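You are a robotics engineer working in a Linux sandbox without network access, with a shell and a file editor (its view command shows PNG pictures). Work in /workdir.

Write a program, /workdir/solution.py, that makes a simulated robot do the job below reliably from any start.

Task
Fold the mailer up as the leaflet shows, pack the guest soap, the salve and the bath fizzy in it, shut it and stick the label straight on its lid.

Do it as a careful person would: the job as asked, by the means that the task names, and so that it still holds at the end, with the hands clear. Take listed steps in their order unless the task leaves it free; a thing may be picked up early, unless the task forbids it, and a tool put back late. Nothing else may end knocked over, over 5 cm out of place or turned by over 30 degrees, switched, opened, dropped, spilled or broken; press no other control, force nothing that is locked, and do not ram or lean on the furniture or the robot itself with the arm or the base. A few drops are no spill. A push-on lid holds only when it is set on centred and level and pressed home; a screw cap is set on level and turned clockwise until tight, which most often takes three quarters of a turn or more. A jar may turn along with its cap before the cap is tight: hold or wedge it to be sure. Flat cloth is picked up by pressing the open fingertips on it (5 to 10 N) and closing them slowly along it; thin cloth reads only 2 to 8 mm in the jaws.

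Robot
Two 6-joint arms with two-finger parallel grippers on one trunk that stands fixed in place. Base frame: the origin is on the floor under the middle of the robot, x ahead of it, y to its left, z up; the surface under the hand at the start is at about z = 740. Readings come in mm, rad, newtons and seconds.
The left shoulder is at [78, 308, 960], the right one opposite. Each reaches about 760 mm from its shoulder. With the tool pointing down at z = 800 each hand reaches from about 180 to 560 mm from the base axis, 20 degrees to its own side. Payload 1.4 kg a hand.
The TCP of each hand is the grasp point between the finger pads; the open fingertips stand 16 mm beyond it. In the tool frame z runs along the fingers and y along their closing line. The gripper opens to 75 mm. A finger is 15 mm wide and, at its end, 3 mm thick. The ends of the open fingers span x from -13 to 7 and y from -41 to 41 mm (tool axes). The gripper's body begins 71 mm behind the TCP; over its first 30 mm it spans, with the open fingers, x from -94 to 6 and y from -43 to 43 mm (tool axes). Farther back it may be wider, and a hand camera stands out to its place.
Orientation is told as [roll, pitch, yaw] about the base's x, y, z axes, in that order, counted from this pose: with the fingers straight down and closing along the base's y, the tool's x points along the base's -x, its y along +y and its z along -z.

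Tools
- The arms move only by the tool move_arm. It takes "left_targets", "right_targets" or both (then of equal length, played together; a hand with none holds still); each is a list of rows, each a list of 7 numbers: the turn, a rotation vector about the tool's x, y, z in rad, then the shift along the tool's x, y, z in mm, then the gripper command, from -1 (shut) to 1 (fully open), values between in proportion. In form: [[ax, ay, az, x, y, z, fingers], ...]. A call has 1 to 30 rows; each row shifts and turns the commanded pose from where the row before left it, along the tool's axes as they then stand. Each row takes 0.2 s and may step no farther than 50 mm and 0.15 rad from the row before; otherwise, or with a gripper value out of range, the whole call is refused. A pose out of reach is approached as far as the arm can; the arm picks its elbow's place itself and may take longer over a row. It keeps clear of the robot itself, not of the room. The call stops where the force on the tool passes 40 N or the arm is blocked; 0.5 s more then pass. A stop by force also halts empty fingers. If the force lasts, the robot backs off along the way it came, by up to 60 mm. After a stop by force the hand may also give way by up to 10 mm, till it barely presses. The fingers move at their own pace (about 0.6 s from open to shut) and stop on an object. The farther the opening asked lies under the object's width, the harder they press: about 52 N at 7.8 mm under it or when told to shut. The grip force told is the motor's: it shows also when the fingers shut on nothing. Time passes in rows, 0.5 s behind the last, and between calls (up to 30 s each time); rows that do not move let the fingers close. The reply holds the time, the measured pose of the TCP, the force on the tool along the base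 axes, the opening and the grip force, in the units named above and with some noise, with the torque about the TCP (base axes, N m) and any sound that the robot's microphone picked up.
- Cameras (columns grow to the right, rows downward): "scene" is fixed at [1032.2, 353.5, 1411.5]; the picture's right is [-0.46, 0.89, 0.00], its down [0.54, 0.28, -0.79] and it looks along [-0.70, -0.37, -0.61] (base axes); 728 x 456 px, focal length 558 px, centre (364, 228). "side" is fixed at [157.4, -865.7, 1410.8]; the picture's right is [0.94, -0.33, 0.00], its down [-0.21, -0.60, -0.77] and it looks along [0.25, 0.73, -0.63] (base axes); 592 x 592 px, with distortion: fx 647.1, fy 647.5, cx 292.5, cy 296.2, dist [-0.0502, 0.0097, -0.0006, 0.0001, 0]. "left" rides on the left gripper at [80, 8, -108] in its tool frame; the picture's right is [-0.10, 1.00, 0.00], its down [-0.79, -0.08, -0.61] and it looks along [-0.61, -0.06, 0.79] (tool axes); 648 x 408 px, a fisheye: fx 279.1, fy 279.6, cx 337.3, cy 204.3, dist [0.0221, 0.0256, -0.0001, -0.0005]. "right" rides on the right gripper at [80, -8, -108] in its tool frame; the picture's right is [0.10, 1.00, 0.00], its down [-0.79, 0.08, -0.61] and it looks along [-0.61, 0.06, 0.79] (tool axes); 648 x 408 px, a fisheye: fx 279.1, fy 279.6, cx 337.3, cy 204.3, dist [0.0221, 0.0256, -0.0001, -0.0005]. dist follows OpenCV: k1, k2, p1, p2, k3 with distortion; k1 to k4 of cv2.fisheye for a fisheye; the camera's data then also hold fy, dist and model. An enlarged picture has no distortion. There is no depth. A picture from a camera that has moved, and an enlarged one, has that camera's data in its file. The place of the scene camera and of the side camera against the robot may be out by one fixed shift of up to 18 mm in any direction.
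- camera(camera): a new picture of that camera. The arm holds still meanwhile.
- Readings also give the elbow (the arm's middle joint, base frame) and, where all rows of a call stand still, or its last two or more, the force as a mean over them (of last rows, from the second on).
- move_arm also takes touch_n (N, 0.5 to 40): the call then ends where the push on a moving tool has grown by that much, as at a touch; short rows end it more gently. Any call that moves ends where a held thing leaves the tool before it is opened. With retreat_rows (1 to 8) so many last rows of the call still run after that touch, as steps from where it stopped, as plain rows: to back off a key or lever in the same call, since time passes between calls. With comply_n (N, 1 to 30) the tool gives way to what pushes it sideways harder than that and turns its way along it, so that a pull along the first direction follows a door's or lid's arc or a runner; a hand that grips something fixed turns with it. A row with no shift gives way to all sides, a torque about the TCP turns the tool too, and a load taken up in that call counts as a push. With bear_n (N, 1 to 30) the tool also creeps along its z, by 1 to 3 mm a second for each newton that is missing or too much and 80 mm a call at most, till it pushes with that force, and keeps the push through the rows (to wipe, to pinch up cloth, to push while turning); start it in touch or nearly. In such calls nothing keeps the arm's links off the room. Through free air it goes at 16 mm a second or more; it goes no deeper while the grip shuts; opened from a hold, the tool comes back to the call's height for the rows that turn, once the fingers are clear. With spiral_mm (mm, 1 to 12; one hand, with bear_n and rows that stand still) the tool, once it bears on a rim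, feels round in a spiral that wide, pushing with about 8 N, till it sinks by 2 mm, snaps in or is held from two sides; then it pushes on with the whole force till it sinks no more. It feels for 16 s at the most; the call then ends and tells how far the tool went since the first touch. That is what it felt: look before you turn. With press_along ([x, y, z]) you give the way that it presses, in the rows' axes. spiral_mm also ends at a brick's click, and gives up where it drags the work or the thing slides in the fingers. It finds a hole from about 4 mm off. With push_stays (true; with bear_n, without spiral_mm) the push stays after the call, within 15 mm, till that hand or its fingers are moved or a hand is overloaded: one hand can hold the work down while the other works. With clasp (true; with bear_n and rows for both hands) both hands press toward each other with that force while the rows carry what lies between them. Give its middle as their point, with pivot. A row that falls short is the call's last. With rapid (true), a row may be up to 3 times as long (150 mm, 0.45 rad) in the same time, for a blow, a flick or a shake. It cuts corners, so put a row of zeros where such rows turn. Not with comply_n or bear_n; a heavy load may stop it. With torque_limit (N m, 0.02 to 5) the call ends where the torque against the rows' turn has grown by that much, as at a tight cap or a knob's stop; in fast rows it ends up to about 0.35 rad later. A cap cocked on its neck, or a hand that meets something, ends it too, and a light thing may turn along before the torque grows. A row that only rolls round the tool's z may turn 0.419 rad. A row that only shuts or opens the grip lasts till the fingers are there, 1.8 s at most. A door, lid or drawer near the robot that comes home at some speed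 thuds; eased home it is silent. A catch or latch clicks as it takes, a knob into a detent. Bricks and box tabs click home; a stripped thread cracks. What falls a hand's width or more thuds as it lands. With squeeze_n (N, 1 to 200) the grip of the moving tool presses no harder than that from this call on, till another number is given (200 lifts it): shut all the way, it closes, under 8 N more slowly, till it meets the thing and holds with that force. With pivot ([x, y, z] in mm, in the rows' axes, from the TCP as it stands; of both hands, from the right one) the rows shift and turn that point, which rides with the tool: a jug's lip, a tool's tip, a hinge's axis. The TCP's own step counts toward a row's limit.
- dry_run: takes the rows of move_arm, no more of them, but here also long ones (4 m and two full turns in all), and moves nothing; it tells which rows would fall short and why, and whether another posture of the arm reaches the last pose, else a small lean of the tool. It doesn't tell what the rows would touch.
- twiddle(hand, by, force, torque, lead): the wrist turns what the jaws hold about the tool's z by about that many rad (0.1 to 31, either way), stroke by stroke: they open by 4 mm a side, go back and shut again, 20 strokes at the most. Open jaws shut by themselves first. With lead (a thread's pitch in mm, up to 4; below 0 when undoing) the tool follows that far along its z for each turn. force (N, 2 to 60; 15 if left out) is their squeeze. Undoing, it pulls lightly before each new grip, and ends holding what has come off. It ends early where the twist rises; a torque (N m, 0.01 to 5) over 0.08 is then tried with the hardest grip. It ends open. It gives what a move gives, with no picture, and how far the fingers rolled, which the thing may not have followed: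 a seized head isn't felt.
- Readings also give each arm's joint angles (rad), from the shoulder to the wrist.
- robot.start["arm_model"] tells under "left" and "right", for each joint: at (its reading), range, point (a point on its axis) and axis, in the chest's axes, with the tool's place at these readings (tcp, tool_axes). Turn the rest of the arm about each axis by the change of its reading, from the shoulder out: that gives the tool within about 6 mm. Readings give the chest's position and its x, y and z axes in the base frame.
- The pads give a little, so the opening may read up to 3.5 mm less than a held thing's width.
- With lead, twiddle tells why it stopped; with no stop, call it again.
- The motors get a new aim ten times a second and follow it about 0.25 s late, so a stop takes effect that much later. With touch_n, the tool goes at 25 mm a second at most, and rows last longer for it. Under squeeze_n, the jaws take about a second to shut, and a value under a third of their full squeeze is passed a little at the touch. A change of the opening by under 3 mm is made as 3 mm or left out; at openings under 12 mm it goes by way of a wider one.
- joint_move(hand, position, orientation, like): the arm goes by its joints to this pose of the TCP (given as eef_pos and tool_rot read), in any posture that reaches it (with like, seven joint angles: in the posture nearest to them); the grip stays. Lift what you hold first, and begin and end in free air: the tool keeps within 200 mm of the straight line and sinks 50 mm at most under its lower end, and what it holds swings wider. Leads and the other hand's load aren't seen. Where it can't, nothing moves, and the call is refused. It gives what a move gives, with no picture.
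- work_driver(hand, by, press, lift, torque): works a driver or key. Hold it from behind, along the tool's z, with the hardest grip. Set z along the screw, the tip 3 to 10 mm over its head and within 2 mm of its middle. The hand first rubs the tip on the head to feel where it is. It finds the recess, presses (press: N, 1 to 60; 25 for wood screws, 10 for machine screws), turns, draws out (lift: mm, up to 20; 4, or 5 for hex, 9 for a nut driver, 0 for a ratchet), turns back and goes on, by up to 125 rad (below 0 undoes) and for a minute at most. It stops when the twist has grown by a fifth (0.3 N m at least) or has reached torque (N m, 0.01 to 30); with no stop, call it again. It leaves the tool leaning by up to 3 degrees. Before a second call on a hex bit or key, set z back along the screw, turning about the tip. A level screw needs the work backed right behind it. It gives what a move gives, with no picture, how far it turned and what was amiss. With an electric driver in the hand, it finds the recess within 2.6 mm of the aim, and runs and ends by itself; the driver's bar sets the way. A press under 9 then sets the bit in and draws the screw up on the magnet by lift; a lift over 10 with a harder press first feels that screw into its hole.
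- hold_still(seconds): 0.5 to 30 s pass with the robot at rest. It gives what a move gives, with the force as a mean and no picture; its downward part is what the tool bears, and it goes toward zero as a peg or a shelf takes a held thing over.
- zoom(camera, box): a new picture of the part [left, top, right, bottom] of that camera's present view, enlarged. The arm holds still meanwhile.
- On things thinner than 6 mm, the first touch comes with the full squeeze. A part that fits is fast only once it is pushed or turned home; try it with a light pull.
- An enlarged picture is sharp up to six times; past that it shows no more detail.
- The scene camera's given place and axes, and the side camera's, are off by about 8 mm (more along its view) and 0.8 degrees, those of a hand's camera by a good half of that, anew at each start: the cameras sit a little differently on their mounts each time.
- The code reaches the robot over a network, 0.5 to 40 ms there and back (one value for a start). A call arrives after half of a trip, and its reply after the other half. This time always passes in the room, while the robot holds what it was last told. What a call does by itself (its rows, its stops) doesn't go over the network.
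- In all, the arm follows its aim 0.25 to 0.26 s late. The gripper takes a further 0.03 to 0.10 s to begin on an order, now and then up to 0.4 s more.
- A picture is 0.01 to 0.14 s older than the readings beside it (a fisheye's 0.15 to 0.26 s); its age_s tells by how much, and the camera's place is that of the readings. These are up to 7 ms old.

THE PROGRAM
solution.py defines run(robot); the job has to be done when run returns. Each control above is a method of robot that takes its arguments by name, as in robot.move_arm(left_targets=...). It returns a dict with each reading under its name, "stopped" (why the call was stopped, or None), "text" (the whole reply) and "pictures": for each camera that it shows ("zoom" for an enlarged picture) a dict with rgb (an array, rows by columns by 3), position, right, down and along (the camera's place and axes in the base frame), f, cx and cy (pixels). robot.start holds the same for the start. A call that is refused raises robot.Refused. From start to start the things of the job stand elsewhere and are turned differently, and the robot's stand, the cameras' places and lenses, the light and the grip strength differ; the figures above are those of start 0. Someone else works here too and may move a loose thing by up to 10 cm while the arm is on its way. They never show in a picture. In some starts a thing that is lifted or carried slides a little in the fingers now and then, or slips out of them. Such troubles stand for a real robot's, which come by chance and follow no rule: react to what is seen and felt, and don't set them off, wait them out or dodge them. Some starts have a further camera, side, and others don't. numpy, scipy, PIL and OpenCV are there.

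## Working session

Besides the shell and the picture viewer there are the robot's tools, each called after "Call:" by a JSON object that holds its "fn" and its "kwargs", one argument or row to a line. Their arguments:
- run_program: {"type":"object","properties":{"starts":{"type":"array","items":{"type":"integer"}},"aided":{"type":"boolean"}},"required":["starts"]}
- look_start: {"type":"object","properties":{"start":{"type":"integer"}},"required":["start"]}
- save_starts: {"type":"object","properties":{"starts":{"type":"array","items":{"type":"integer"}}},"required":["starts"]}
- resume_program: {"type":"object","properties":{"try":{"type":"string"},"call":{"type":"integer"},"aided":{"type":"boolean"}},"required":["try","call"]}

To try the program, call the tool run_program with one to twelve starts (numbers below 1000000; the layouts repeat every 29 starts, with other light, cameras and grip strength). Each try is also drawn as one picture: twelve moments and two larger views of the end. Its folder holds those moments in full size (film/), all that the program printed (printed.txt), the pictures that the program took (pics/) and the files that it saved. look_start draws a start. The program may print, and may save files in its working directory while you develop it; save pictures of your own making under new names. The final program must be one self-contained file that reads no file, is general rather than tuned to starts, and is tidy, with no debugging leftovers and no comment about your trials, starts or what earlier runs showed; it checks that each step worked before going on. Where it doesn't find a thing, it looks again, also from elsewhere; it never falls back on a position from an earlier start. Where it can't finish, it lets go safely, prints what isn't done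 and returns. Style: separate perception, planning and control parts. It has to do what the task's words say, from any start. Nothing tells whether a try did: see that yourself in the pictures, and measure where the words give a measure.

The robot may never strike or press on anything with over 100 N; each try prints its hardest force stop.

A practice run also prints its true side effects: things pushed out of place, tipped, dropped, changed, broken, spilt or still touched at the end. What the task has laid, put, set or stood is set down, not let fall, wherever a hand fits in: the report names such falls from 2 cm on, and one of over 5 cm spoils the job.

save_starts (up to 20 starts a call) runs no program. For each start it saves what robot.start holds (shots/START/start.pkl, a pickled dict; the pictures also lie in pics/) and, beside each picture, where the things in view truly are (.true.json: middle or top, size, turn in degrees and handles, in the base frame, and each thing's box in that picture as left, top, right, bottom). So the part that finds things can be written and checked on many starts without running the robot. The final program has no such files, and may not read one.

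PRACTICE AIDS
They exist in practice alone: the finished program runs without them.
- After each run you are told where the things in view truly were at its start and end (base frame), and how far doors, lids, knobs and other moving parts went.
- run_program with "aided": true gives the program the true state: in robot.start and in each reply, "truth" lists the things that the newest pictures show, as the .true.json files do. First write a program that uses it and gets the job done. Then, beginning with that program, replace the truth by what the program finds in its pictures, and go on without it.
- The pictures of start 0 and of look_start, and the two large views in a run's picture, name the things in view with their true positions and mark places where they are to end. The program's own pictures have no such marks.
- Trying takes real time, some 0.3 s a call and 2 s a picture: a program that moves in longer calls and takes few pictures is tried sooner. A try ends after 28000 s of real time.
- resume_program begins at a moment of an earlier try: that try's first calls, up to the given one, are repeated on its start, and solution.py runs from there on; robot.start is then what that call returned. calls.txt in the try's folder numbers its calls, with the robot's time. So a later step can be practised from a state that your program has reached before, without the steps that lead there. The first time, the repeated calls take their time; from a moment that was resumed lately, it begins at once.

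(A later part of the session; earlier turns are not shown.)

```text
truly, at the start (base frame, mm): mailer middle [368.0, -212.0, 741.0], turned -87.0 degrees; guest soap middle [357.0, 272.0, 757.0], turned 20.0 degrees; mailer inside top [372.0, -212.0, 743.0], turned -87.0 degrees; salve middle [346.0, 196.0, 756.0], turned 12.0 degrees; bath fizzy middle [422.0, 169.0, 756.0], turned -163.0 degrees; label middle [473.0, -470.0, 815.0], turned -103.0 degrees; mailer left inner wall middle [358.0, -21.0, 741.0], turned to 0.0 degrees (shut 90.0, open 0.0); mailer left wall top middle [360.0, -52.0, 741.0], turned to 0.0 degrees (shut 90.0, open 0.0); mailer left front ear middle [278.0, -97.0, 741.0], turned to -0.0 degrees (shut 90.0, open 0.0); mailer left outer wall middle [361.0, -85.0, 741.0], turned to -0.0 degrees (shut 90.0, open 0.0); mailer front wall middle [283.0, -217.0, 741.0], turned to 0.0 degrees (shut 90.0, open 0.0); gift order tray middle [373.0, 219.0, 747.0], turned 17.0 degrees; mailer left back ear middle [446.0, -88.0, 741.0], turned to 0.0 degrees (shut 90.0, open 0.0); mailer right front ear middle [291.0, -336.0, 741.0], turned to -0.0 degrees (shut 90.0, open 0.0); mailer back wall middle [454.0, -207.0, 741.0], turned to -0.0 degrees (shut 90.0, open 0.0); mailer right outer wall middle [375.0, -339.0, 741.0], turned to -0.0 degrees (shut 90.0, open 0.0)
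truly, at the end (base frame, mm): mailer middle [389.0, -26.0, 741.0], turned -89.0 degrees; label middle [391.0, -49.0, 799.0], turned -89.0 degrees; gift order tray middle [373.0, 223.0, 747.0], turned 16.0 degrees; mailer right wall top middle [390.0, -121.0, 800.0], turned to 81.5 degrees (shut 90.0, open 0.0); mailer right front ear middle [358.0, -121.0, 770.0], turned to 89.5 degrees (shut 90.0, open 0.0); mailer right outer wall middle [390.0, -124.0, 771.0], turned to 89.6 degrees (shut 90.0, open 0.0); mailer right inner wall middle [390.0, -117.0, 772.0], turned to 97.7 degrees (shut 90.0, open 0.0); mailer right lid wing middle [390.0, -113.0, 776.0], turned to 89.8 degrees (shut 90.0, open 0.0); body lotion bottle middle [317.0, 564.0, 842.0], turned 1.0 degrees; mailer left wall top middle [387.0, 69.0, 800.0], turned to 80.2 degrees (shut 90.0, open 0.0); body lotion bottle middle [199.0, 566.0, 842.0], turned 0.0 degrees; mailer left front ear middle [355.0, 69.0, 770.0], turned to 89.5 degrees (shut 90.0, open 0.0); body lotion bottle middle [434.0, 561.0, 842.0], turned -2.0 degrees; mailer left outer wall middle [387.0, 73.0, 771.0], turned to 89.6 degrees (shut 90.0, open 0.0); mailer left inner wall middle [387.0, 66.0, 772.0], turned to 98.9 degrees (shut 90.0, open 0.0); mailer left lid wing middle [388.0, 62.0, 776.0], turned to 89.0 degrees (shut 90.0, open 0.0)
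truly, parts that move: mailer left inner wall turns from 90 (shut) to 0 (open) degrees: 0 at the start, -1.7 to 108.2 on the way, 98.9 at the end; mailer left wall top turns from 90 (shut) to 0 (open) degrees: 0 at the start, -2.4 to 99.2 on the way, 80.2 at the end; mailer left front ear turns from 90 (shut) to 0 (open) degrees: -0 at the start, -0 to 147.1 on the way, 89.5 at the end; mailer left outer wall turns from 90 (shut) to 0 (open) degrees: -0 at the start, -7.3 to 90.4 on the way, 89.6 at the end; mailer front wall turns from 90 (shut) to 0 (open) degrees: 0 at the start, 0 to 97 on the way, 89.2 at the end; mailer left back ear turns from 90 (shut) to 0 (open) degrees: 0 at the start, 0 to 129.4 on the way, 89.5 at the end; mailer right front ear turns from 90 (shut) to 0 (open) degrees: -0 at the start, -0 to 155.8 on the way, 89.5 at the end; mailer back wall turns from 90 (shut) to 0 (open) degrees: -0 at the start, -0 to 91.3 on the way, 91.3 at the end
Done.

start 376: the program ran to its end; ended at 870 s after 588 calls; force stops 0; side effects: none; picture: runs/124_start376/film.png
truly, at the start (base frame, mm): mailer middle [275.0, -7.0, 741.0], turned -92.0 degrees; guest soap middle [546.0, 341.0, 757.0], turned -68.0 degrees; mailer inside top [279.0, -7.0, 743.0], turned -92.0 degrees; salve middle [469.0, 350.0, 756.0], turned -76.0 degrees; bath fizzy middle [446.0, 272.0, 756.0], turned 109.0 degrees; label middle [444.0, -452.0, 815.0], turned -93.0 degrees; body lotion bottle middle [267.0, 614.0, 842.0], turned 1.0 degrees; body lotion bottle middle [149.0, 616.0, 842.0], turned 0.0 degrees; body lotion bottle middle [209.0, 656.0, 842.0], turned 7.0 degrees; body wash bottle middle [268.0, 618.0, 1155.0], turned -3.0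 degrees; body lotion bottle middle [326.0, 656.0, 842.0], turned 4.0 degrees; body lotion bottle middle [383.0, 611.0, 842.0], turned -2.0 degrees; body wash bottle middle [149.0, 618.0, 1155.0], turned 3.0 degrees; mailer right outer wall middle [270.0, -135.0, 741.0], turned to -0.0 degrees (shut 90.0, open 0.0); body wash bottle middle [208.0, 663.0, 1155.0], turned -1.0 degrees; mailer front wall middle [190.0, -4.0, 741.0], turned to 0.0 degrees (shut 90.0, open 0.0)
truly, at the end (base frame, mm): mailer middle [384.0, 1.0, 741.0], turned -91.0 degrees; label middle [384.0, -20.0, 799.0], turned -91.0 degrees; mailer right wall top middle [382.0, -94.0, 800.0], turned to 80.3 degrees (shut 90.0, open 0.0); mailer left wall top middle [386.0, 96.0, 800.0], turned to 80.6 degrees (shut 90.0, open 0.0); mailer right front ear middle [350.0, -94.0, 770.0], turned to 89.5 degrees (shut 90.0, open 0.0); mailer right outer wall middle [382.0, -98.0, 771.0], turned to 89.6 degrees (shut 90.0, open 0.0); gift order tray middle [494.0, 323.0, 747.0], turned -71.0 degrees; mailer left outer wall middle [386.0, 99.0, 771.0], turned to 89.6 degrees (shut 90.0, open 0.0); mailer right inner wall middle [382.0, -91.0, 772.0], turned to 98.9 degrees (shut 90.0, open 0.0); mailer right lid wing middle [382.0, -86.0, 776.0], turned to 90.7 degrees (shut 90.0, open 0.0); label feeder middle [482.0, -454.0, 777.0], turned -93.0 degrees; mailer left inner wall middle [386.0, 92.0, 772.0], turned to 98.6 degrees (shut 90.0, open 0.0); mailer left lid wing middle [386.0, 88.0, 776.0], turned to 89.1 degrees (shut 90.0, open 0.0); body lotion bottle middle [267.0, 614.0, 842.0], turned 1.0 degrees; body wash bottle middle [268.0, 618.0, 1155.0], turned -3.0 degrees; body lotion bottle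 middle [383.0, 611.0, 842.0], turned -2.0 degrees
truly, parts that move: mailer right outer wall turns from 90 (shut) to 0 (open) degrees: -0 at the start, -5 to 90.4 on the way, 89.6 at the end; mailer front wall turns from 90 (shut) to 0 (open) degrees: 0 at the start, 0 to 97.3 on the way, 89.1 at the end; mailer right inner wall turns from 90 (shut) to 0 (open) degrees: 0 at the start, -1.1 to 110.9 on the way, 98.9 at the end; mailer left inner wall turns from 90 (shut) to 0 (open) degrees: 0 at the start, -1.1 to 108.6 on the way, 98.6 at the end; mailer right wall top turns from 90 (shut) to 0 (open) degrees: 0 at the start, -1.7 to 99.2 on the way, 80.3 at the end; mailer left wall top turns from 90 (shut) to 0 (open) degrees: 0 at the start, -1.7 to 99 on the way, 80.6 at the end; mailer left outer wall turns from 90 (shut) to 0 (open) degrees: -0 at the start, -5.7 to 90.4 on the way, 89.6 at the end; mailer right back ear turns from 90 (shut) to 0 (open) degrees: 0 at the start, 0 to 132.6 on the way, 89.5 at the end
Done.

start 377: the program ran to its end; ended at 1247 s after 801 calls; force stops 0; side effects: none; picture: runs/124_start377/film.png
truly, at the start (base frame, mm): mailer middle [312.0, -195.0, 741.0], turned -70.0 degrees; guest soap middle [507.0, 251.0, 757.0], turned 5.0 degrees; mailer inside top [316.0, -193.0, 743.0], turned -70.0 degrees; salve middle [477.0, 180.0, 756.0], turned -3.0 degrees; bath fizzy middle [545.0, 135.0, 756.0], turned -178.0 degrees; label middle [348.0, -520.0, 815.0], turned -123.0 degrees; body lotion bottle middle [267.0, 564.0, 842.0], turned 1.0 degrees; mailer right outer wall middle [355.0, -315.0, 741.0], turned to -0.0 degrees (shut 90.0, open 0.0); body lotion bottle middle [384.0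, 561.0, 842.0], turned -2.0 degrees; mailer right wall top middle [366.0, -345.0, 741.0], turned to 0.0 degrees (shut 90.0, open 0.0); mailer right front ear middle [273.0, -336.0, 741.0], turned to -0.0 degrees (shut 90.0, open 0.0); mailer right back ear middle [432.0, -279.0, 741.0], turned to 0.0 degrees (shut 90.0, open 0.0); body lotion bottle middle [327.0, 606.0, 842.0], turned 4.0 degrees; mailer right inner wall middle [376.0, -375.0, 741.0], turned to 0.0 degrees (shut 90.0, open 0.0); body lotion bottle middle [149.0, 566.0, 842.0], turned 0.0 degrees; body wash bottle middle [268.0, 568.0, 1155.0], turned -3.0 degrees
truly, at the end (base frame, mm): mailer middle [383.0, -38.0, 741.0], turned -89.0 degrees; label middle [380.0, -60.0, 799.0], turned -88.0 degrees; mailer right wall top middle [384.0, -133.0, 800.0], turned to 81.7 degrees (shut 90.0, open 0.0); mailer right outer wall middle [384.0, -136.0, 771.0], turned to 89.6 degrees (shut 90.0, open 0.0); mailer right inner wall middle [384.0, -129.0, 772.0], turned to 97.5 degrees (shut 90.0, open 0.0); mailer right lid wing middle [384.0, -124.0, 776.0], turned to 91.4 degrees (shut 90.0, open 0.0); mailer right back ear middle [415.0, -132.0, 769.0], turned to 89.5 degrees (shut 90.0, open 0.0); body lotion bottle middle [267.0, 564.0, 842.0], turned 1.0 degrees; body wash bottle middle [268.0, 568.0, 1155.0], turned -3.0 degrees; body lotion bottle middle [384.0, 561.0, 842.0], turned -2.0 degrees; mailer left wall top middle [383.0, 58.0, 800.0], turned to 80.6 degrees (shut 90.0, open 0.0); label feeder middle [380.0, -540.0, 777.0], turned -123.0 degrees; body lotion bottle middle [149.0, 566.0, 842.0], turned 0.0 degrees; body lotion bottle middle [327.0, 606.0, 842.0], turned 4.0 degrees;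 gift order tray middle [510.0, 196.0, 747.0], turned 2.0 degrees; mailer lid middle [384.0, -38.0, 797.0], turned to 91.1 degrees (shut 90.0, open 0.0)
truly, parts that move: mailer right outer wall turns from 90 (shut) to 0 (open) degrees: -0 at the start, -8.7 to 90.5 on the way, 89.6 at the end; mailer right wall top turns from 90 (shut) to 0 (open) degrees: 0 at the start, -2.1 to 98 on the way, 81.7 at the end; mailer right front ear turns from 90 (shut) to 0 (open) degrees: -0 at the start, -0 to 158.1 on the way, 89.5 at the end; mailer right back ear turns from 90 (shut) to 0 (open) degrees: 0 at the start, 0 to 142.2 on the way, 89.5 at the end; mailer right inner wall turns from 90 (shut) to 0 (open) degrees: 0 at the start, -1.5 to 108.9 on the way, 97.5 at the end; mailer front wall turns from 90 (shut) to 0 (open) degrees: 0 at the start, 0 to 89.5 on the way, 89.1 at the end; mailer back wall turns from 90 (shut) to 0 (open) degrees: -0 at the start, -0 to 91.3 on the way, 91.3 at the end; mailer left outer wall turns from 90 (shut) to 0 (open) degrees: -0 at the start, -6.7 to 90.4 on the way, 89.6 at the end
Done.

start 378: the program ran to its end; ended at 956 s after 627 calls; force stops 0; side effects: none; picture: runs/124_start378/film.png
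truly, at the start (base frame, mm): mailer middle [418.0, -62.0, 741.0], turned -76.0 degrees; guest soap middle [463.0, 316.0, 757.0], turned 133.0 degrees; mailer inside top [422.0, -61.0, 743.0], turned -76.0 degrees; salve middle [537.0, 336.0, 756.0], turned 125.0 degrees; bath fizzy middle [530.0, 417.0, 756.0], turned -50.0 degrees; label middle [507.0, -433.0, 815.0], turned -101.0 degrees; body lotion bottle middle [249.0, 666.0, 842.0], turned 0.0 degrees; body lotion bottle middle [367.0, 664.0, 842.0], turned 1.0 degrees; body lotion bottle middle [310.0, 706.0, 842.0], turned 7.0 degrees; body wash bottle middle [249.0, 667.0, 1155.0], turned 3.0 degrees; body wash bottle middle [368.0, 668.0, 1155.0], turned -3.0 degrees; body lotion bottle middle [132.0, 661.0, 842.0], turned 1.0 degrees; body lotion bottle middle [427.0, 706.0, 842.0], turned 4.0 degrees; body wash bottle middle [309.0, 713.0, 1155.0], turned -1.0 degrees; body lotion bottle middle [484.0, 661.0, 842.0], turned -2.0 degrees; body wash bottle middle [191.0, 713.0, 1155.0], turned 1.0 degrees
truly, at the end (base frame, mm): mailer middle [379.0, -1.0, 741.0], turned -91.0 degrees; label middle [379.0, -22.0, 799.0], turned -91.0 degrees; mailer left wall top middle [381.0, 94.0, 800.0], turned to 81.7 degrees (shut 90.0, open 0.0); mailer right wall top middle [378.0, -96.0, 800.0], turned to 82.1 degrees (shut 90.0, open 0.0); mailer left front ear middle [349.0, 95.0, 770.0], turned to 89.5 degrees (shut 90.0, open 0.0); mailer left outer wall middle [381.0, 97.0, 771.0], turned to 89.6 degrees (shut 90.0, open 0.0); mailer left inner wall middle [381.0, 90.0, 772.0], turned to 97.6 degrees (shut 90.0, open 0.0); mailer left lid wing middle [381.0, 86.0, 776.0], turned to 89.7 degrees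 (shut 90.0, open 0.0); mailer right outer wall middle [378.0, -100.0, 771.0], turned to 89.6 degrees (shut 90.0, open 0.0); mailer right inner wall middle [378.0, -92.0, 772.0], turned to 97.1 degrees (shut 90.0, open 0.0); mailer right lid wing middle [378.0, -88.0, 776.0], turned to 91.3 degrees (shut 90.0, open 0.0); gift order tray middle [505.0, 352.0, 747.0], turned 130.0 degrees; label feeder middle [544.0, -441.0, 777.0], turned -101.0 degrees; mailer lid middle [380.0, -1.0, 797.0], turned to 91.1 degrees (shut 90.0, open 0.0); mailer front wall middle [322.0, 0.0, 770.0], turned to 89.1 degrees (shut 90.0, open 0.0); mailer tuck flap middle [325.0, 0.0, 769.0], turned to 88.5 degrees (shut 90.0, open 0.0)
truly, parts that move: mailer right front ear turns from 90 (shut) to 0 (open) degrees: -0 at the start, -0 to 155.9 on the way, 89.5 at the end; mailer right inner wall turns from 90 (shut) to 0 (open) degrees: 0 at the start, -1 to 101.8 on the way, 97.1 at the end; mailer right wall top turns from 90 (shut) to 0 (open) degrees: 0 at the start, -1.5 to 99.1 on the way, 82.1 at the end; mailer left inner wall turns from 90 (shut) to 0 (open) degrees: 0 at the start, -1.3 to 109.2 on the way, 97.6 at the end; mailer right outer wall turns from 90 (shut) to 0 (open) degrees: -0 at the start, -5.5 to 90.4 on the way, 89.6 at the end; mailer left wall top turns from 90 (shut) to 0 (open) degrees: 0 at the start, -1.9 to 99 on the way, 81.7 at the end; mailer front wall turns from 90 (shut) to 0 (open) degrees: 0 at the start, 0 to 97.6 on the way, 89.1 at the end; mailer left outer wall turns from 90 (shut) to 0 (open) degrees: -0 at the start, -5.9 to 90.4 on the way, 89.6 at the end
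Done.

start 379: the program ran to its end; ended at 991 s after 648 calls; force stops 0; side effects: none; picture: runs/124_start379/film.png
truly, at the start (base frame, mm): mailer middle [387.0, -167.0, 741.0], turned -59.0 degrees; guest soap middle [347.0, 208.0, 757.0], turned 61.0 degrees; mailer inside top [390.0, -165.0, 743.0], turned -59.0 degrees; salve middle [388.0, 142.0, 756.0], turned 53.0 degrees; bath fizzy middle [463.0, 173.0, 756.0], turned -122.0 degrees; label middle [478.0, -509.0, 815.0], turned -128.0 degrees; mailer front wall middle [314.0, -211.0, 741.0], turned to 0.0 degrees (shut 90.0, open 0.0); gift order tray middle [393.0, 178.0, 747.0], turned 58.0 degrees; mailer left inner wall middle [287.0, -3.0, 741.0], turned to 0.0 degrees (shut 90.0, open 0.0); mailer back wall middle [460.0, -122.0, 741.0], turned to -0.0 degrees (shut 90.0, open 0.0); mailer left front ear middle [252.0, -108.0, 741.0], turned to -0.0 degrees (shut 90.0, open 0.0); mailer left outer wall middle [320.0, -58.0, 741.0], turned to -0.0 degrees (shut 90.0, open 0.0); mailer right front ear middle [377.0, -313.0, 741.0], turned to -0.0 degrees (shut 90.0, open 0.0); mailer left wall top middle [303.0, -30.0, 741.0], turned to 0.0 degrees (shut 90.0, open 0.0); mailer right outer wall middle [453.0, -276.0, 741.0], turned to -0.0 degrees (shut 90.0, open 0.0); mailer left back ear middle [396.0, -21.0, 741.0], turned to 0.0 degrees (shut 90.0, open 0.0)
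truly, at the end (base frame, mm): mailer middle [390.0, -73.0, 741.0], turned -88.0 degrees; label middle [392.0, -96.0, 799.0], turned -88.0 degrees; mailer right wall top middle [394.0, -169.0, 800.0], turned to 80.7 degrees (shut 90.0, open 0.0); body lotion bottle middle [317.0, 514.0, 842.0], turned 1.0 degrees; mailer right outer wall middle [394.0, -172.0, 771.0], turned to 89.6 degrees (shut 90.0, open 0.0); mailer right lid wing middle [394.0, -160.0, 776.0], turned to 90.5 degrees (shut 90.0, open 0.0); mailer right inner wall middle [394.0, -165.0, 772.0], turned to 98.5 degrees (shut 90.0, open 0.0); body lotion bottle middle [199.0, 516.0, 842.0], turned 0.0 degrees; body wash bottle middle [199.0, 517.0, 1155.0], turned 3.0 degrees; gift order tray middle [393.0, 178.0, 747.0], turned 58.0 degrees; body lotion bottle middle [434.0, 511.0, 842.0], turned -2.0 degrees; body lotion bottle middle [260.0, 556.0, 842.0], turned 7.0 degrees; body wash bottle middle [435.0, 522.0, 1155.0], turned 0.0 degrees; body lotion bottle middle [377.0, 556.0, 842.0], turned 4.0 degrees; mailer lid middle [390.0, -73.0, 797.0], turned to 91.1 degrees (shut 90.0, open 0.0); mailer front wall middle [333.0, -76.0, 770.0], turned to 89.2 degrees (shut 90.0, open 0.0)
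truly, parts that move: mailer front wall turns from 90 (shut) to 0 (open) degrees: 0 at the start, 0 to 89.5 on the way, 89.2 at the end; mailer left inner wall turns from 90 (shut) to 0 (open) degrees: 0 at the start, -0.2 to 100.4 on the way, 97.6 at the end; mailer back wall turns from 90 (shut) to 0 (open) degrees: -0 at the start, -0 to 91.7 on the way, 91.2 at the end; mailer left front ear turns from 90 (shut) to 0 (open) degrees: -0 at the start, -0 to 144.2 on the way, 89.5 at the end; mailer left outer wall turns from 90 (shut) to 0 (open) degrees: -0 at the start, -3.3 to 90.4 on the way, 89.6 at the end; mailer right front ear turns from 90 (shut) to 0 (open) degrees: -0 at the start, -0 to 161.7 on the way, 89.5 at the end; mailer left wall top turns from 90 (shut) to 0 (open) degrees: 0 at the start, -0.6 to 99.3 on the way, 81.6 at the end; mailer right outer wall turns from 90 (shut) to 0 (open) degrees: -0 at the start, -6.4 to 90.4 on the way, 89.6 at the end
Done.

start 383: the program ran to its end; ended at 961 s after 634 calls; force stops 0; side effects: none; picture: runs/124_start383/film.png
truly, at the start (base frame, mm): mailer middle [226.0, -90.0, 741.0], turned -100.0 degrees; guest soap middle [347.0, 340.0, 757.0], turned 126.0 degrees; mailer inside top [230.0, -91.0, 743.0], turned -100.0 degrees; salve middle [423.0, 350.0, 756.0], turned 118.0 degrees; bath fizzy middle [427.0, 431.0, 756.0], turned -57.0 degrees; label middle [388.0, -433.0, 815.0], turned -60.0 degrees; mailer back wall middle [311.0, -105.0, 741.0], turned to -0.0 degrees (shut 90.0, open 0.0); mailer left back ear middle [330.0, 13.0, 741.0], turned to 0.0 degrees (shut 90.0, open 0.0); mailer left outer wall middle [248.0, 35.0, 741.0], turned to -0.0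 degrees (shut 90.0, open 0.0); mailer left wall top middle [254.0, 67.0, 741.0], turned to 0.0 degrees (shut 90.0, open 0.0); mailer front wall middle [142.0, -76.0, 741.0], turned to 0.0 degrees (shut 90.0, open 0.0); mailer left inner wall middle [259.0, 99.0, 741.0], turned to 0.0 degrees (shut 90.0, open 0.0); mailer lid middle [393.0, -119.0, 741.0], turned to -0.0 degrees (shut 90.0, open 0.0); mailer left front ear middle [164.0, 42.0, 741.0], turned to -0.0 degrees (shut 90.0, open 0.0); mailer left lid wing middle [413.0, -13.0, 741.0], turned to 0.0 degrees (shut 90.0, open 0.0); gift order tray middle [393.0, 370.0, 747.0], turned 123.0 degrees
truly, at the end (base frame, mm): mailer middle [393.0, 1.0, 741.0], turned -84.0 degrees; label middle [395.0, -20.0, 799.0], turned -84.0 degrees; label feeder middle [421.0, -414.0, 777.0], turned -60.0 degrees; gift order tray middle [393.0, 370.0, 747.0], turned 123.0 degrees; mailer left wall top middle [383.0, 95.0, 800.0], turned to 80.0 degrees (shut 90.0, open 0.0); mailer right wall top middle [402.0, -94.0, 800.0], turned to 81.0 degrees (shut 90.0, open 0.0); mailer right front ear middle [370.0, -97.0, 769.0], turned to 89.5 degrees (shut 90.0, open 0.0); mailer left front ear middle [352.0, 92.0, 769.0], turned to 89.5 degrees (shut 90.0, open 0.0); mailer left outer wall middle [383.0, 99.0, 771.0], turned to 89.6 degrees (shut 90.0, open 0.0); mailer right outer wall middle [402.0, -97.0, 771.0], turned to 89.6 degrees (shut 90.0, open 0.0); mailer left inner wall middle [384.0, 92.0, 772.0], turned to 99.2 degrees (shut 90.0, open 0.0); mailer left lid wing middle [385.0, 88.0, 776.0], turned to 89.0 degrees (shut 90.0, open 0.0); mailer right inner wall middle [402.0, -90.0, 772.0], turned to 98.2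 degrees (shut 90.0, open 0.0); mailer right lid wing middle [402.0, -85.0, 776.0], turned to 91.1 degrees (shut 90.0, open 0.0); mailer front wall middle [336.0, -5.0, 770.0], turned to 89.3 degrees (shut 90.0, open 0.0); mailer tuck flap middle [339.0, -5.0, 769.0], turned to 88.3 degrees (shut 90.0, open 0.0)
truly, parts that move: mailer back wall turns from 90 (shut) to 0 (open) degrees: -0 at the start, -0 to 91.3 on the way, 91.1 at the end; mailer left back ear turns from 90 (shut) to 0 (open) degrees: 0 at the start, -1.4 to 129.3 on the way, 89.5 at the end; mailer left outer wall turns from 90 (shut) to 0 (open) degrees: -0 at the start, -6.1 to 90.4 on the way, 89.6 at the end; mailer left wall top turns from 90 (shut) to 0 (open) degrees: 0 at the start, -1.8 to 99.2 on the way, 80 at the end; mailer front wall turns from 90 (shut) to 0 (open) degrees: 0 at the start, 0 to 98.4 on the way, 89.3 at the end; mailer left inner wall turns from 90 (shut) to 0 (open) degrees: 0 at the start, -1.2 to 107.3 on the way, 99.2 at the end; mailer lid turns from 90 (shut) to 0 (open) degrees: -0 at the start, -1.4 to 91.4 on the way, 91.3 at the end; mailer left front ear turns from 90 (shut) to 0 (open) degrees: -0 at the start, -1.4 to 149.1 on the way, 89.5 at the end
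Done.
```

```bash
cd /workdir && ls runs/124_start370/film | tr '\n' ' '; python - <<'E'
import cv2,glob,numpy as np
ims=[]
for d in sorted(glob.glob('runs/124_start*')):
    f=cv2.imread(d+'/film.png'); F=sorted(glob.glob(d+'/film/*.png'))
    im=cv2.imread(F[11]); im=cv2.resize(im,(520,326),interpolation=cv2.INTER_AREA)
    cv2.putText(im,d[-3:],(5,20),0,.7,(0,255,255),2); ims.append(im)
cv2.imwrite('tmp/ends_124.png',np.vstack([np.hstack(ims[i:i+3]) for i in range(0,12,3)]))
E
cmp solution.py runs/124_start383/solution.py && echo "solution is the tested file"; grep -n -i -E "open\(|pickle|truth|imwrite|\bprint\(|trial|\brun [0-9]|start [0-9]" solution.py; grep -n "^import\|^from" solution.py
```

```text
00_0s.png 01_33s.png 02_75s.png 03_87s.png 04_125s.png 05_194s.png 06_302s.png 07_432s.png 08_594s.png 09_702s.png 10_828s.png 11_938s.png solution is the tested file
136:                trial = 2 * best - origin if step is None else best + scale * step
137:                value = merit(trial)
139:                    best, top = trial, value
2698:        print("Done.")
2700:        print(f"Stopped because {trouble}. Not done: {', '.join(undone)}.")
10:import contextlib
11:import copy
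12:import functools
13:import itertools
14:import re
16:import cv2
17:import numpy as np
18:from scipy import ndimage
19:from scipy.optimize import least_squares, minimize
20:from scipy.spatial import cKDTree
21:from scipy.spatial.distance import cdist
```

View /workdir/tmp/ends_124.png

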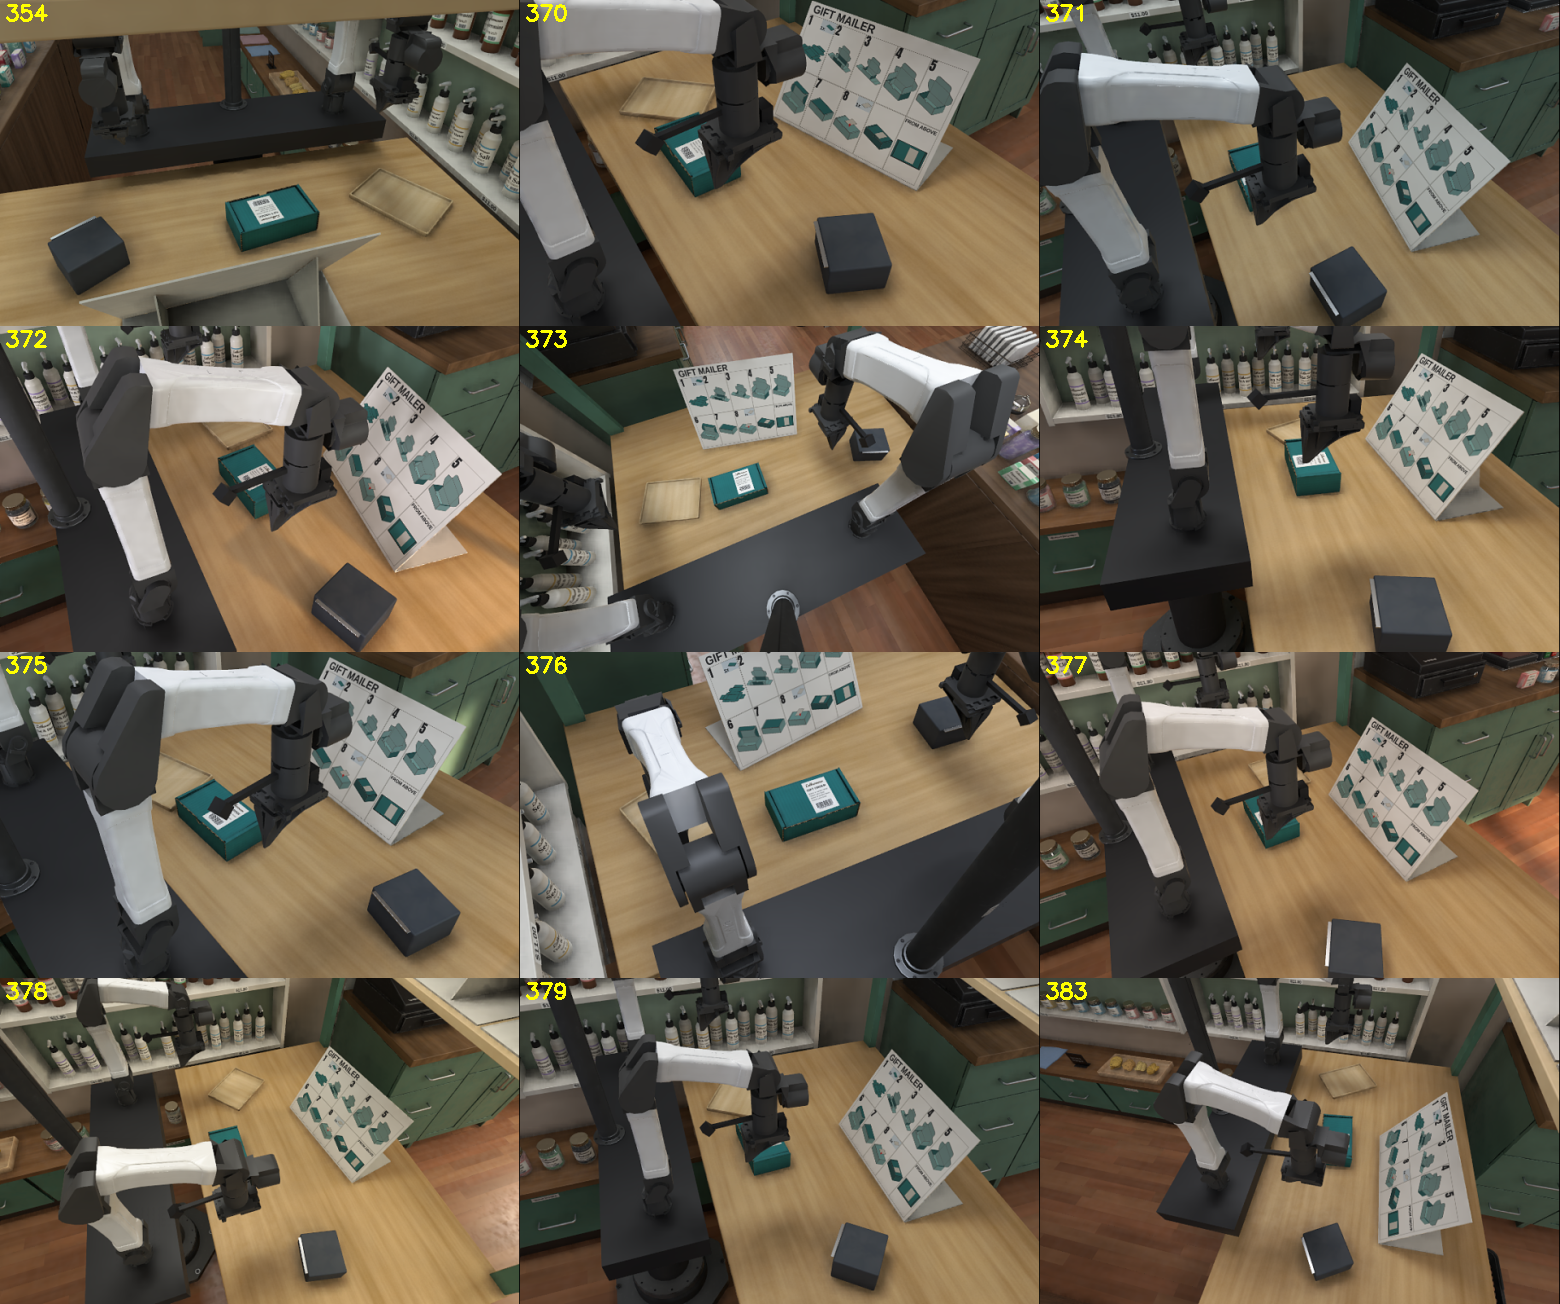

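```bash
cd /workdir && grep -n "def pack" -A32 src/60_job.py | tail -50; python - <<'E'
import cv2,glob,numpy as np,json
ims=[]
for d in sorted(glob.glob('runs/124_start*')):
    F=sorted(glob.glob(d+'/pics/*.png')); best=None
    # the last lone left picture (not part of a four-camera look) before the label
    for i,f in enumerate(F[:-1]):
        if f.endswith('left.png') and not F[i-1].endswith('right.png') and not F[i+1].endswith('right.png') and i>len(F)*.45: best=f
    if best is None:
        L=[f for i,f in enumerate(F[:-1]) if f.endswith('left.png') and F[i-1].endswith('left.png') and i>len(F)*.45]; best=L[-1]
    im=cv2.resize(cv2.imread(best),(520,326),interpolation=cv2.INTER_AREA)
    cv2.putText(im,d[-3:]+' '+best[-12:-4],(5,20),0,.7,(0,255,255),2); ims.append(im)
cv2.imwrite('tmp/packed_124.png',np.vstack([np.hstack(ims[i:i+3]) for i in range(0,12,3)]))
E
```

```text
421:    def pack_good(self, name, x, pitches):
422-        for _ in attempts(f"the {name} isn't packed", 6):
423-            tip, pitch = plan_pick(self.room, "left", name, self.goods,
424-                                   reachable_pitches(self.room, "left", self.box, x, pitches), self.obstacles("left"))
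425-            tip = self.pick(name, tip)
426-            with self.room.loaded("left", [(0, 0, -4, 1.3 * GOODS[name][0])]):
427-                try:
428-                    if self.has_load(5):
429-                        self.set_down(name, x, pitch)
430-                finally:
431-                    self.put_back(tip)
432-            if name not in self.goods:
433-                break
434-            self.locate_goods(list(self.goods))
435-
436:    def pack(self):
437-        self.move_box("packing", "lid")
438-        for name, (x, pitches) in zip(GOODS, BERTHS):
439-            if name in self.goods:
440-                self.pack_good(name, x, pitches)
441-        self.rest("left")
442-
443-    def fold_flap(self, hand):
444-        """The other hand clamps the lid while this one folds a flap; it ends pinching the flap."""
445-        self.observe(None, "lid")
446-        self.do(OTHER[hand], with_lid(self.angles["lid"], clamp_tuck()) + clamp_tuck()[-1:])
447-        require(self.holds(OTHER[hand]), "the tuck was missed")
448-        self.angles["lid"] = 0
449-        for attempt in attempts(f"the {hand} flap doesn't stay folded"):
450-            push, leave = fold_ear("lid", 89, 158 + 4 * attempt)
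451-            self.do(hand, push)
452-            self.rig.wait(SETTING_TIME)
453-            self.go(hand, leave, 80)
454-            self.angles[f"{hand} flap"] = 95
455-            self.observe(hand, f"{hand} flap")
456-            if self.angles[f"{hand} flap"] > 89 - attempt:
457-                break
458-        self.pinch_flap(hand)
459-
460-    def pinch_flap(self, hand):
461-        self.do(hand, square_flap(self.flap_angle, self.angles["lid"]))
462-        require(self.holds(hand), f"the {hand} flap was missed")
463-        self.angles[f"{hand} flap"] = self.flap_angle
464-
465-    def release_flap(self, hand):
466-        apart = self.last[hand].but(opening=20)
467-        self.go(hand, [apart, apart, apart.but(back=55)], 120)
468-        self.rest(hand)
```

View /workdir/tmp/packed_124.png

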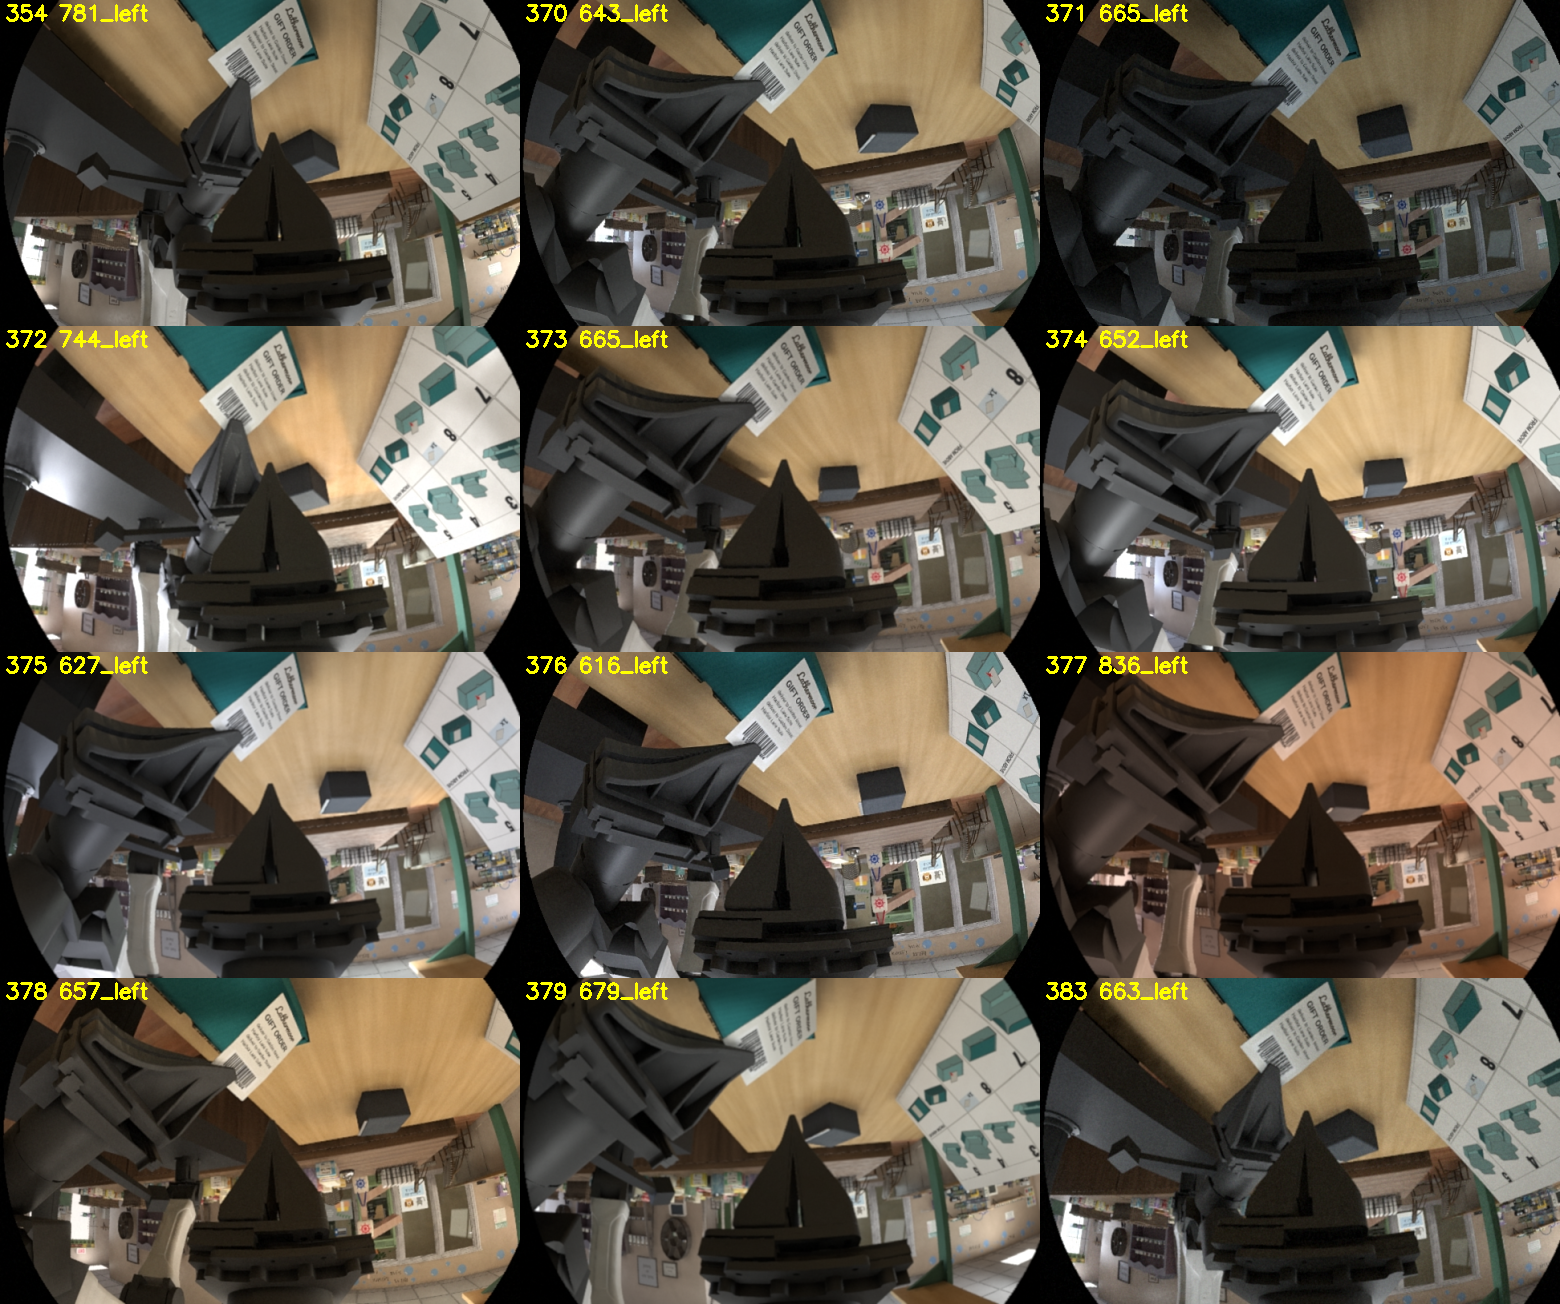

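```bash
cd /workdir && python - <<'E'
import cv2,glob,numpy as np,json
B={354:(398,5),370:(383,-7),371:(375,-9),372:(399,-1),373:(381,3),374:(377,-17),375:(389,-26),376:(384,1),377:(383,-38),378:(379,-1),379:(390,-73),383:(393,1)}
ims=[]
for n,b in B.items():
    F=sorted(glob.glob(f'runs/124_start{n}/pics/*.png')); num=lambda f:int(f.split('/')[-1].split('_')[0]); N=num(F[-1]); C=[]
    for f in F:
        if 'zoom' in f or not ('left' in f or 'right' in f) or not N-190<num(f)<N-95: continue
        j=json.load(open(f[:-3]+'json')); v=np.array([b[0]+20,b[1],755])-j['position']; v/=np.linalg.norm(v)
        if v@j['along']>.65 and -.6<v@j['down']<.1: C.append((v[2],f))
    best=min(C)[1]; im=cv2.resize(cv2.imread(best),(520,326),interpolation=cv2.INTER_AREA); im=(255*(im/255)**.7).astype(np.uint8)
    cv2.putText(im,f'{n} '+best.split('/')[-1][:-4],(5,316),0,.7,(0,255,255),2); ims.append(im)
cv2.imwrite('tmp/packed_124.png',np.vstack([np.hstack(ims[i:i+3]) for i in range(0,12,3)]))
E
```

```text
(no output)
```

View /workdir/tmp/packed_124.png

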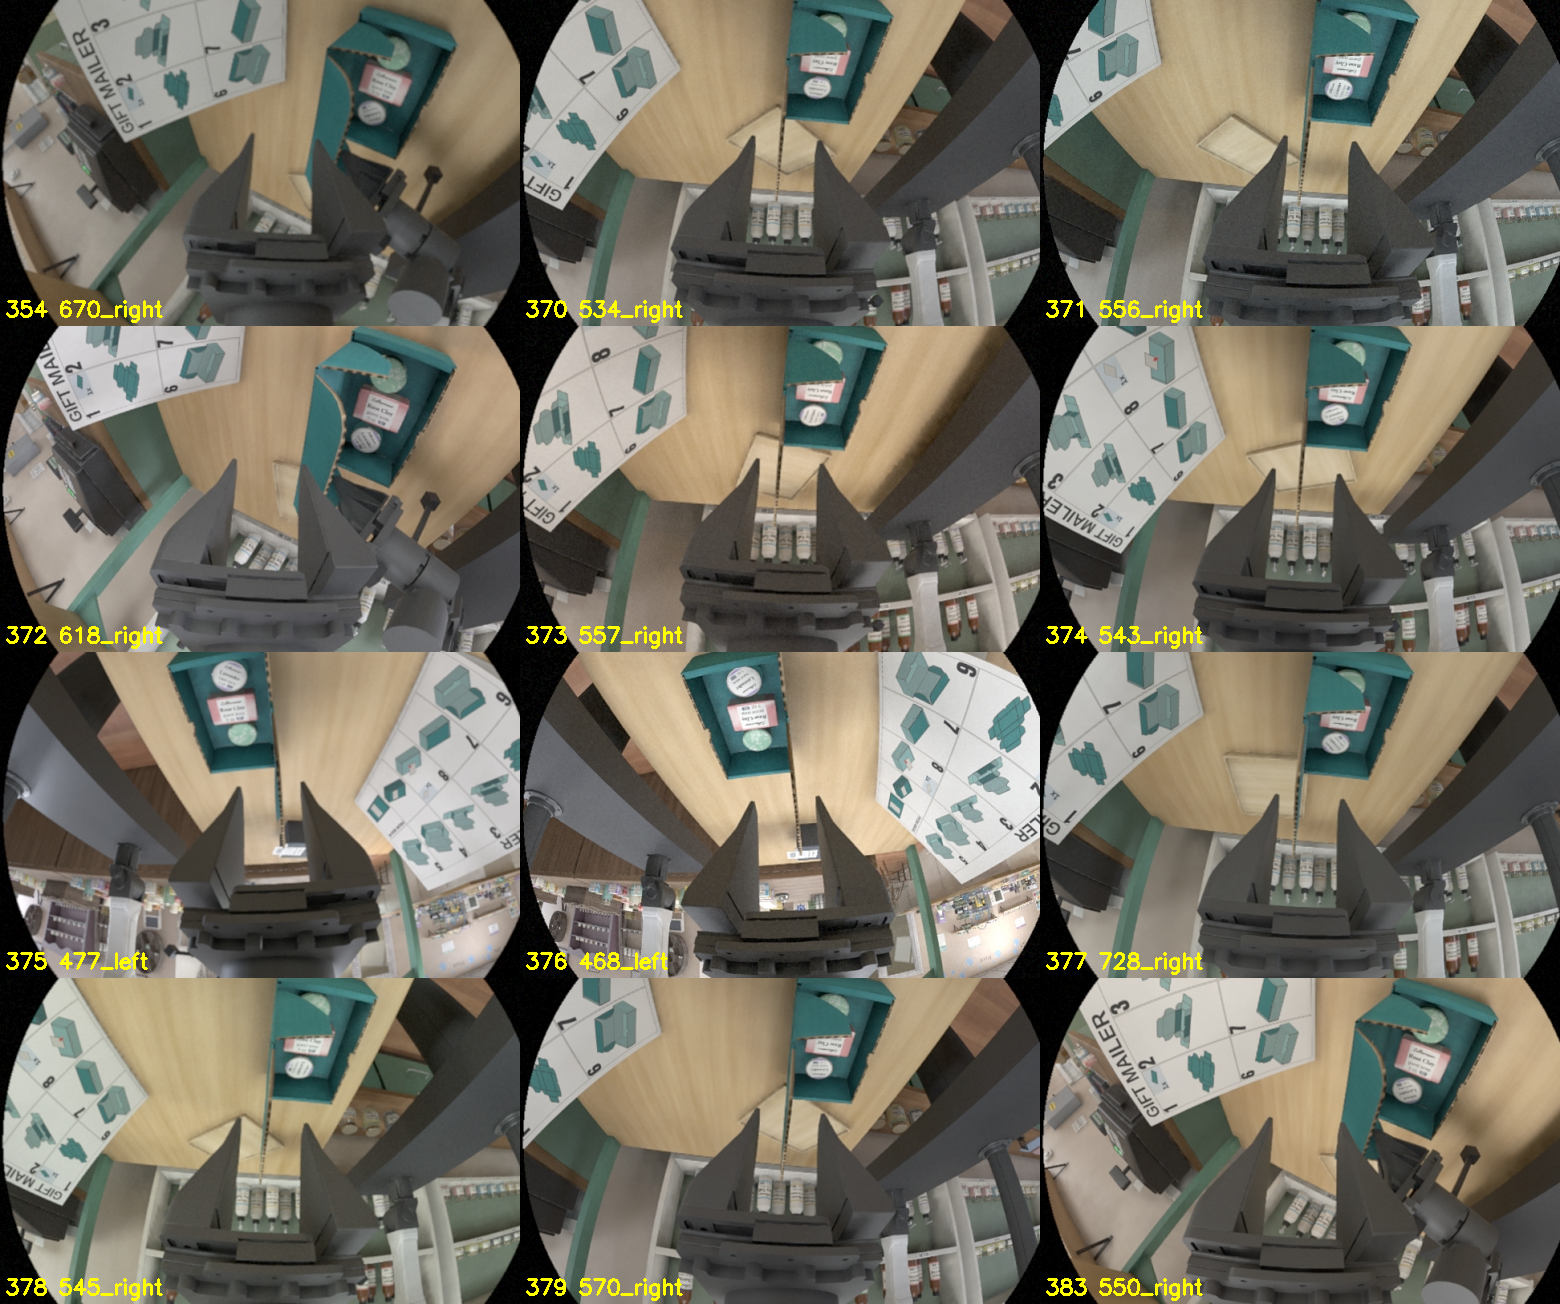

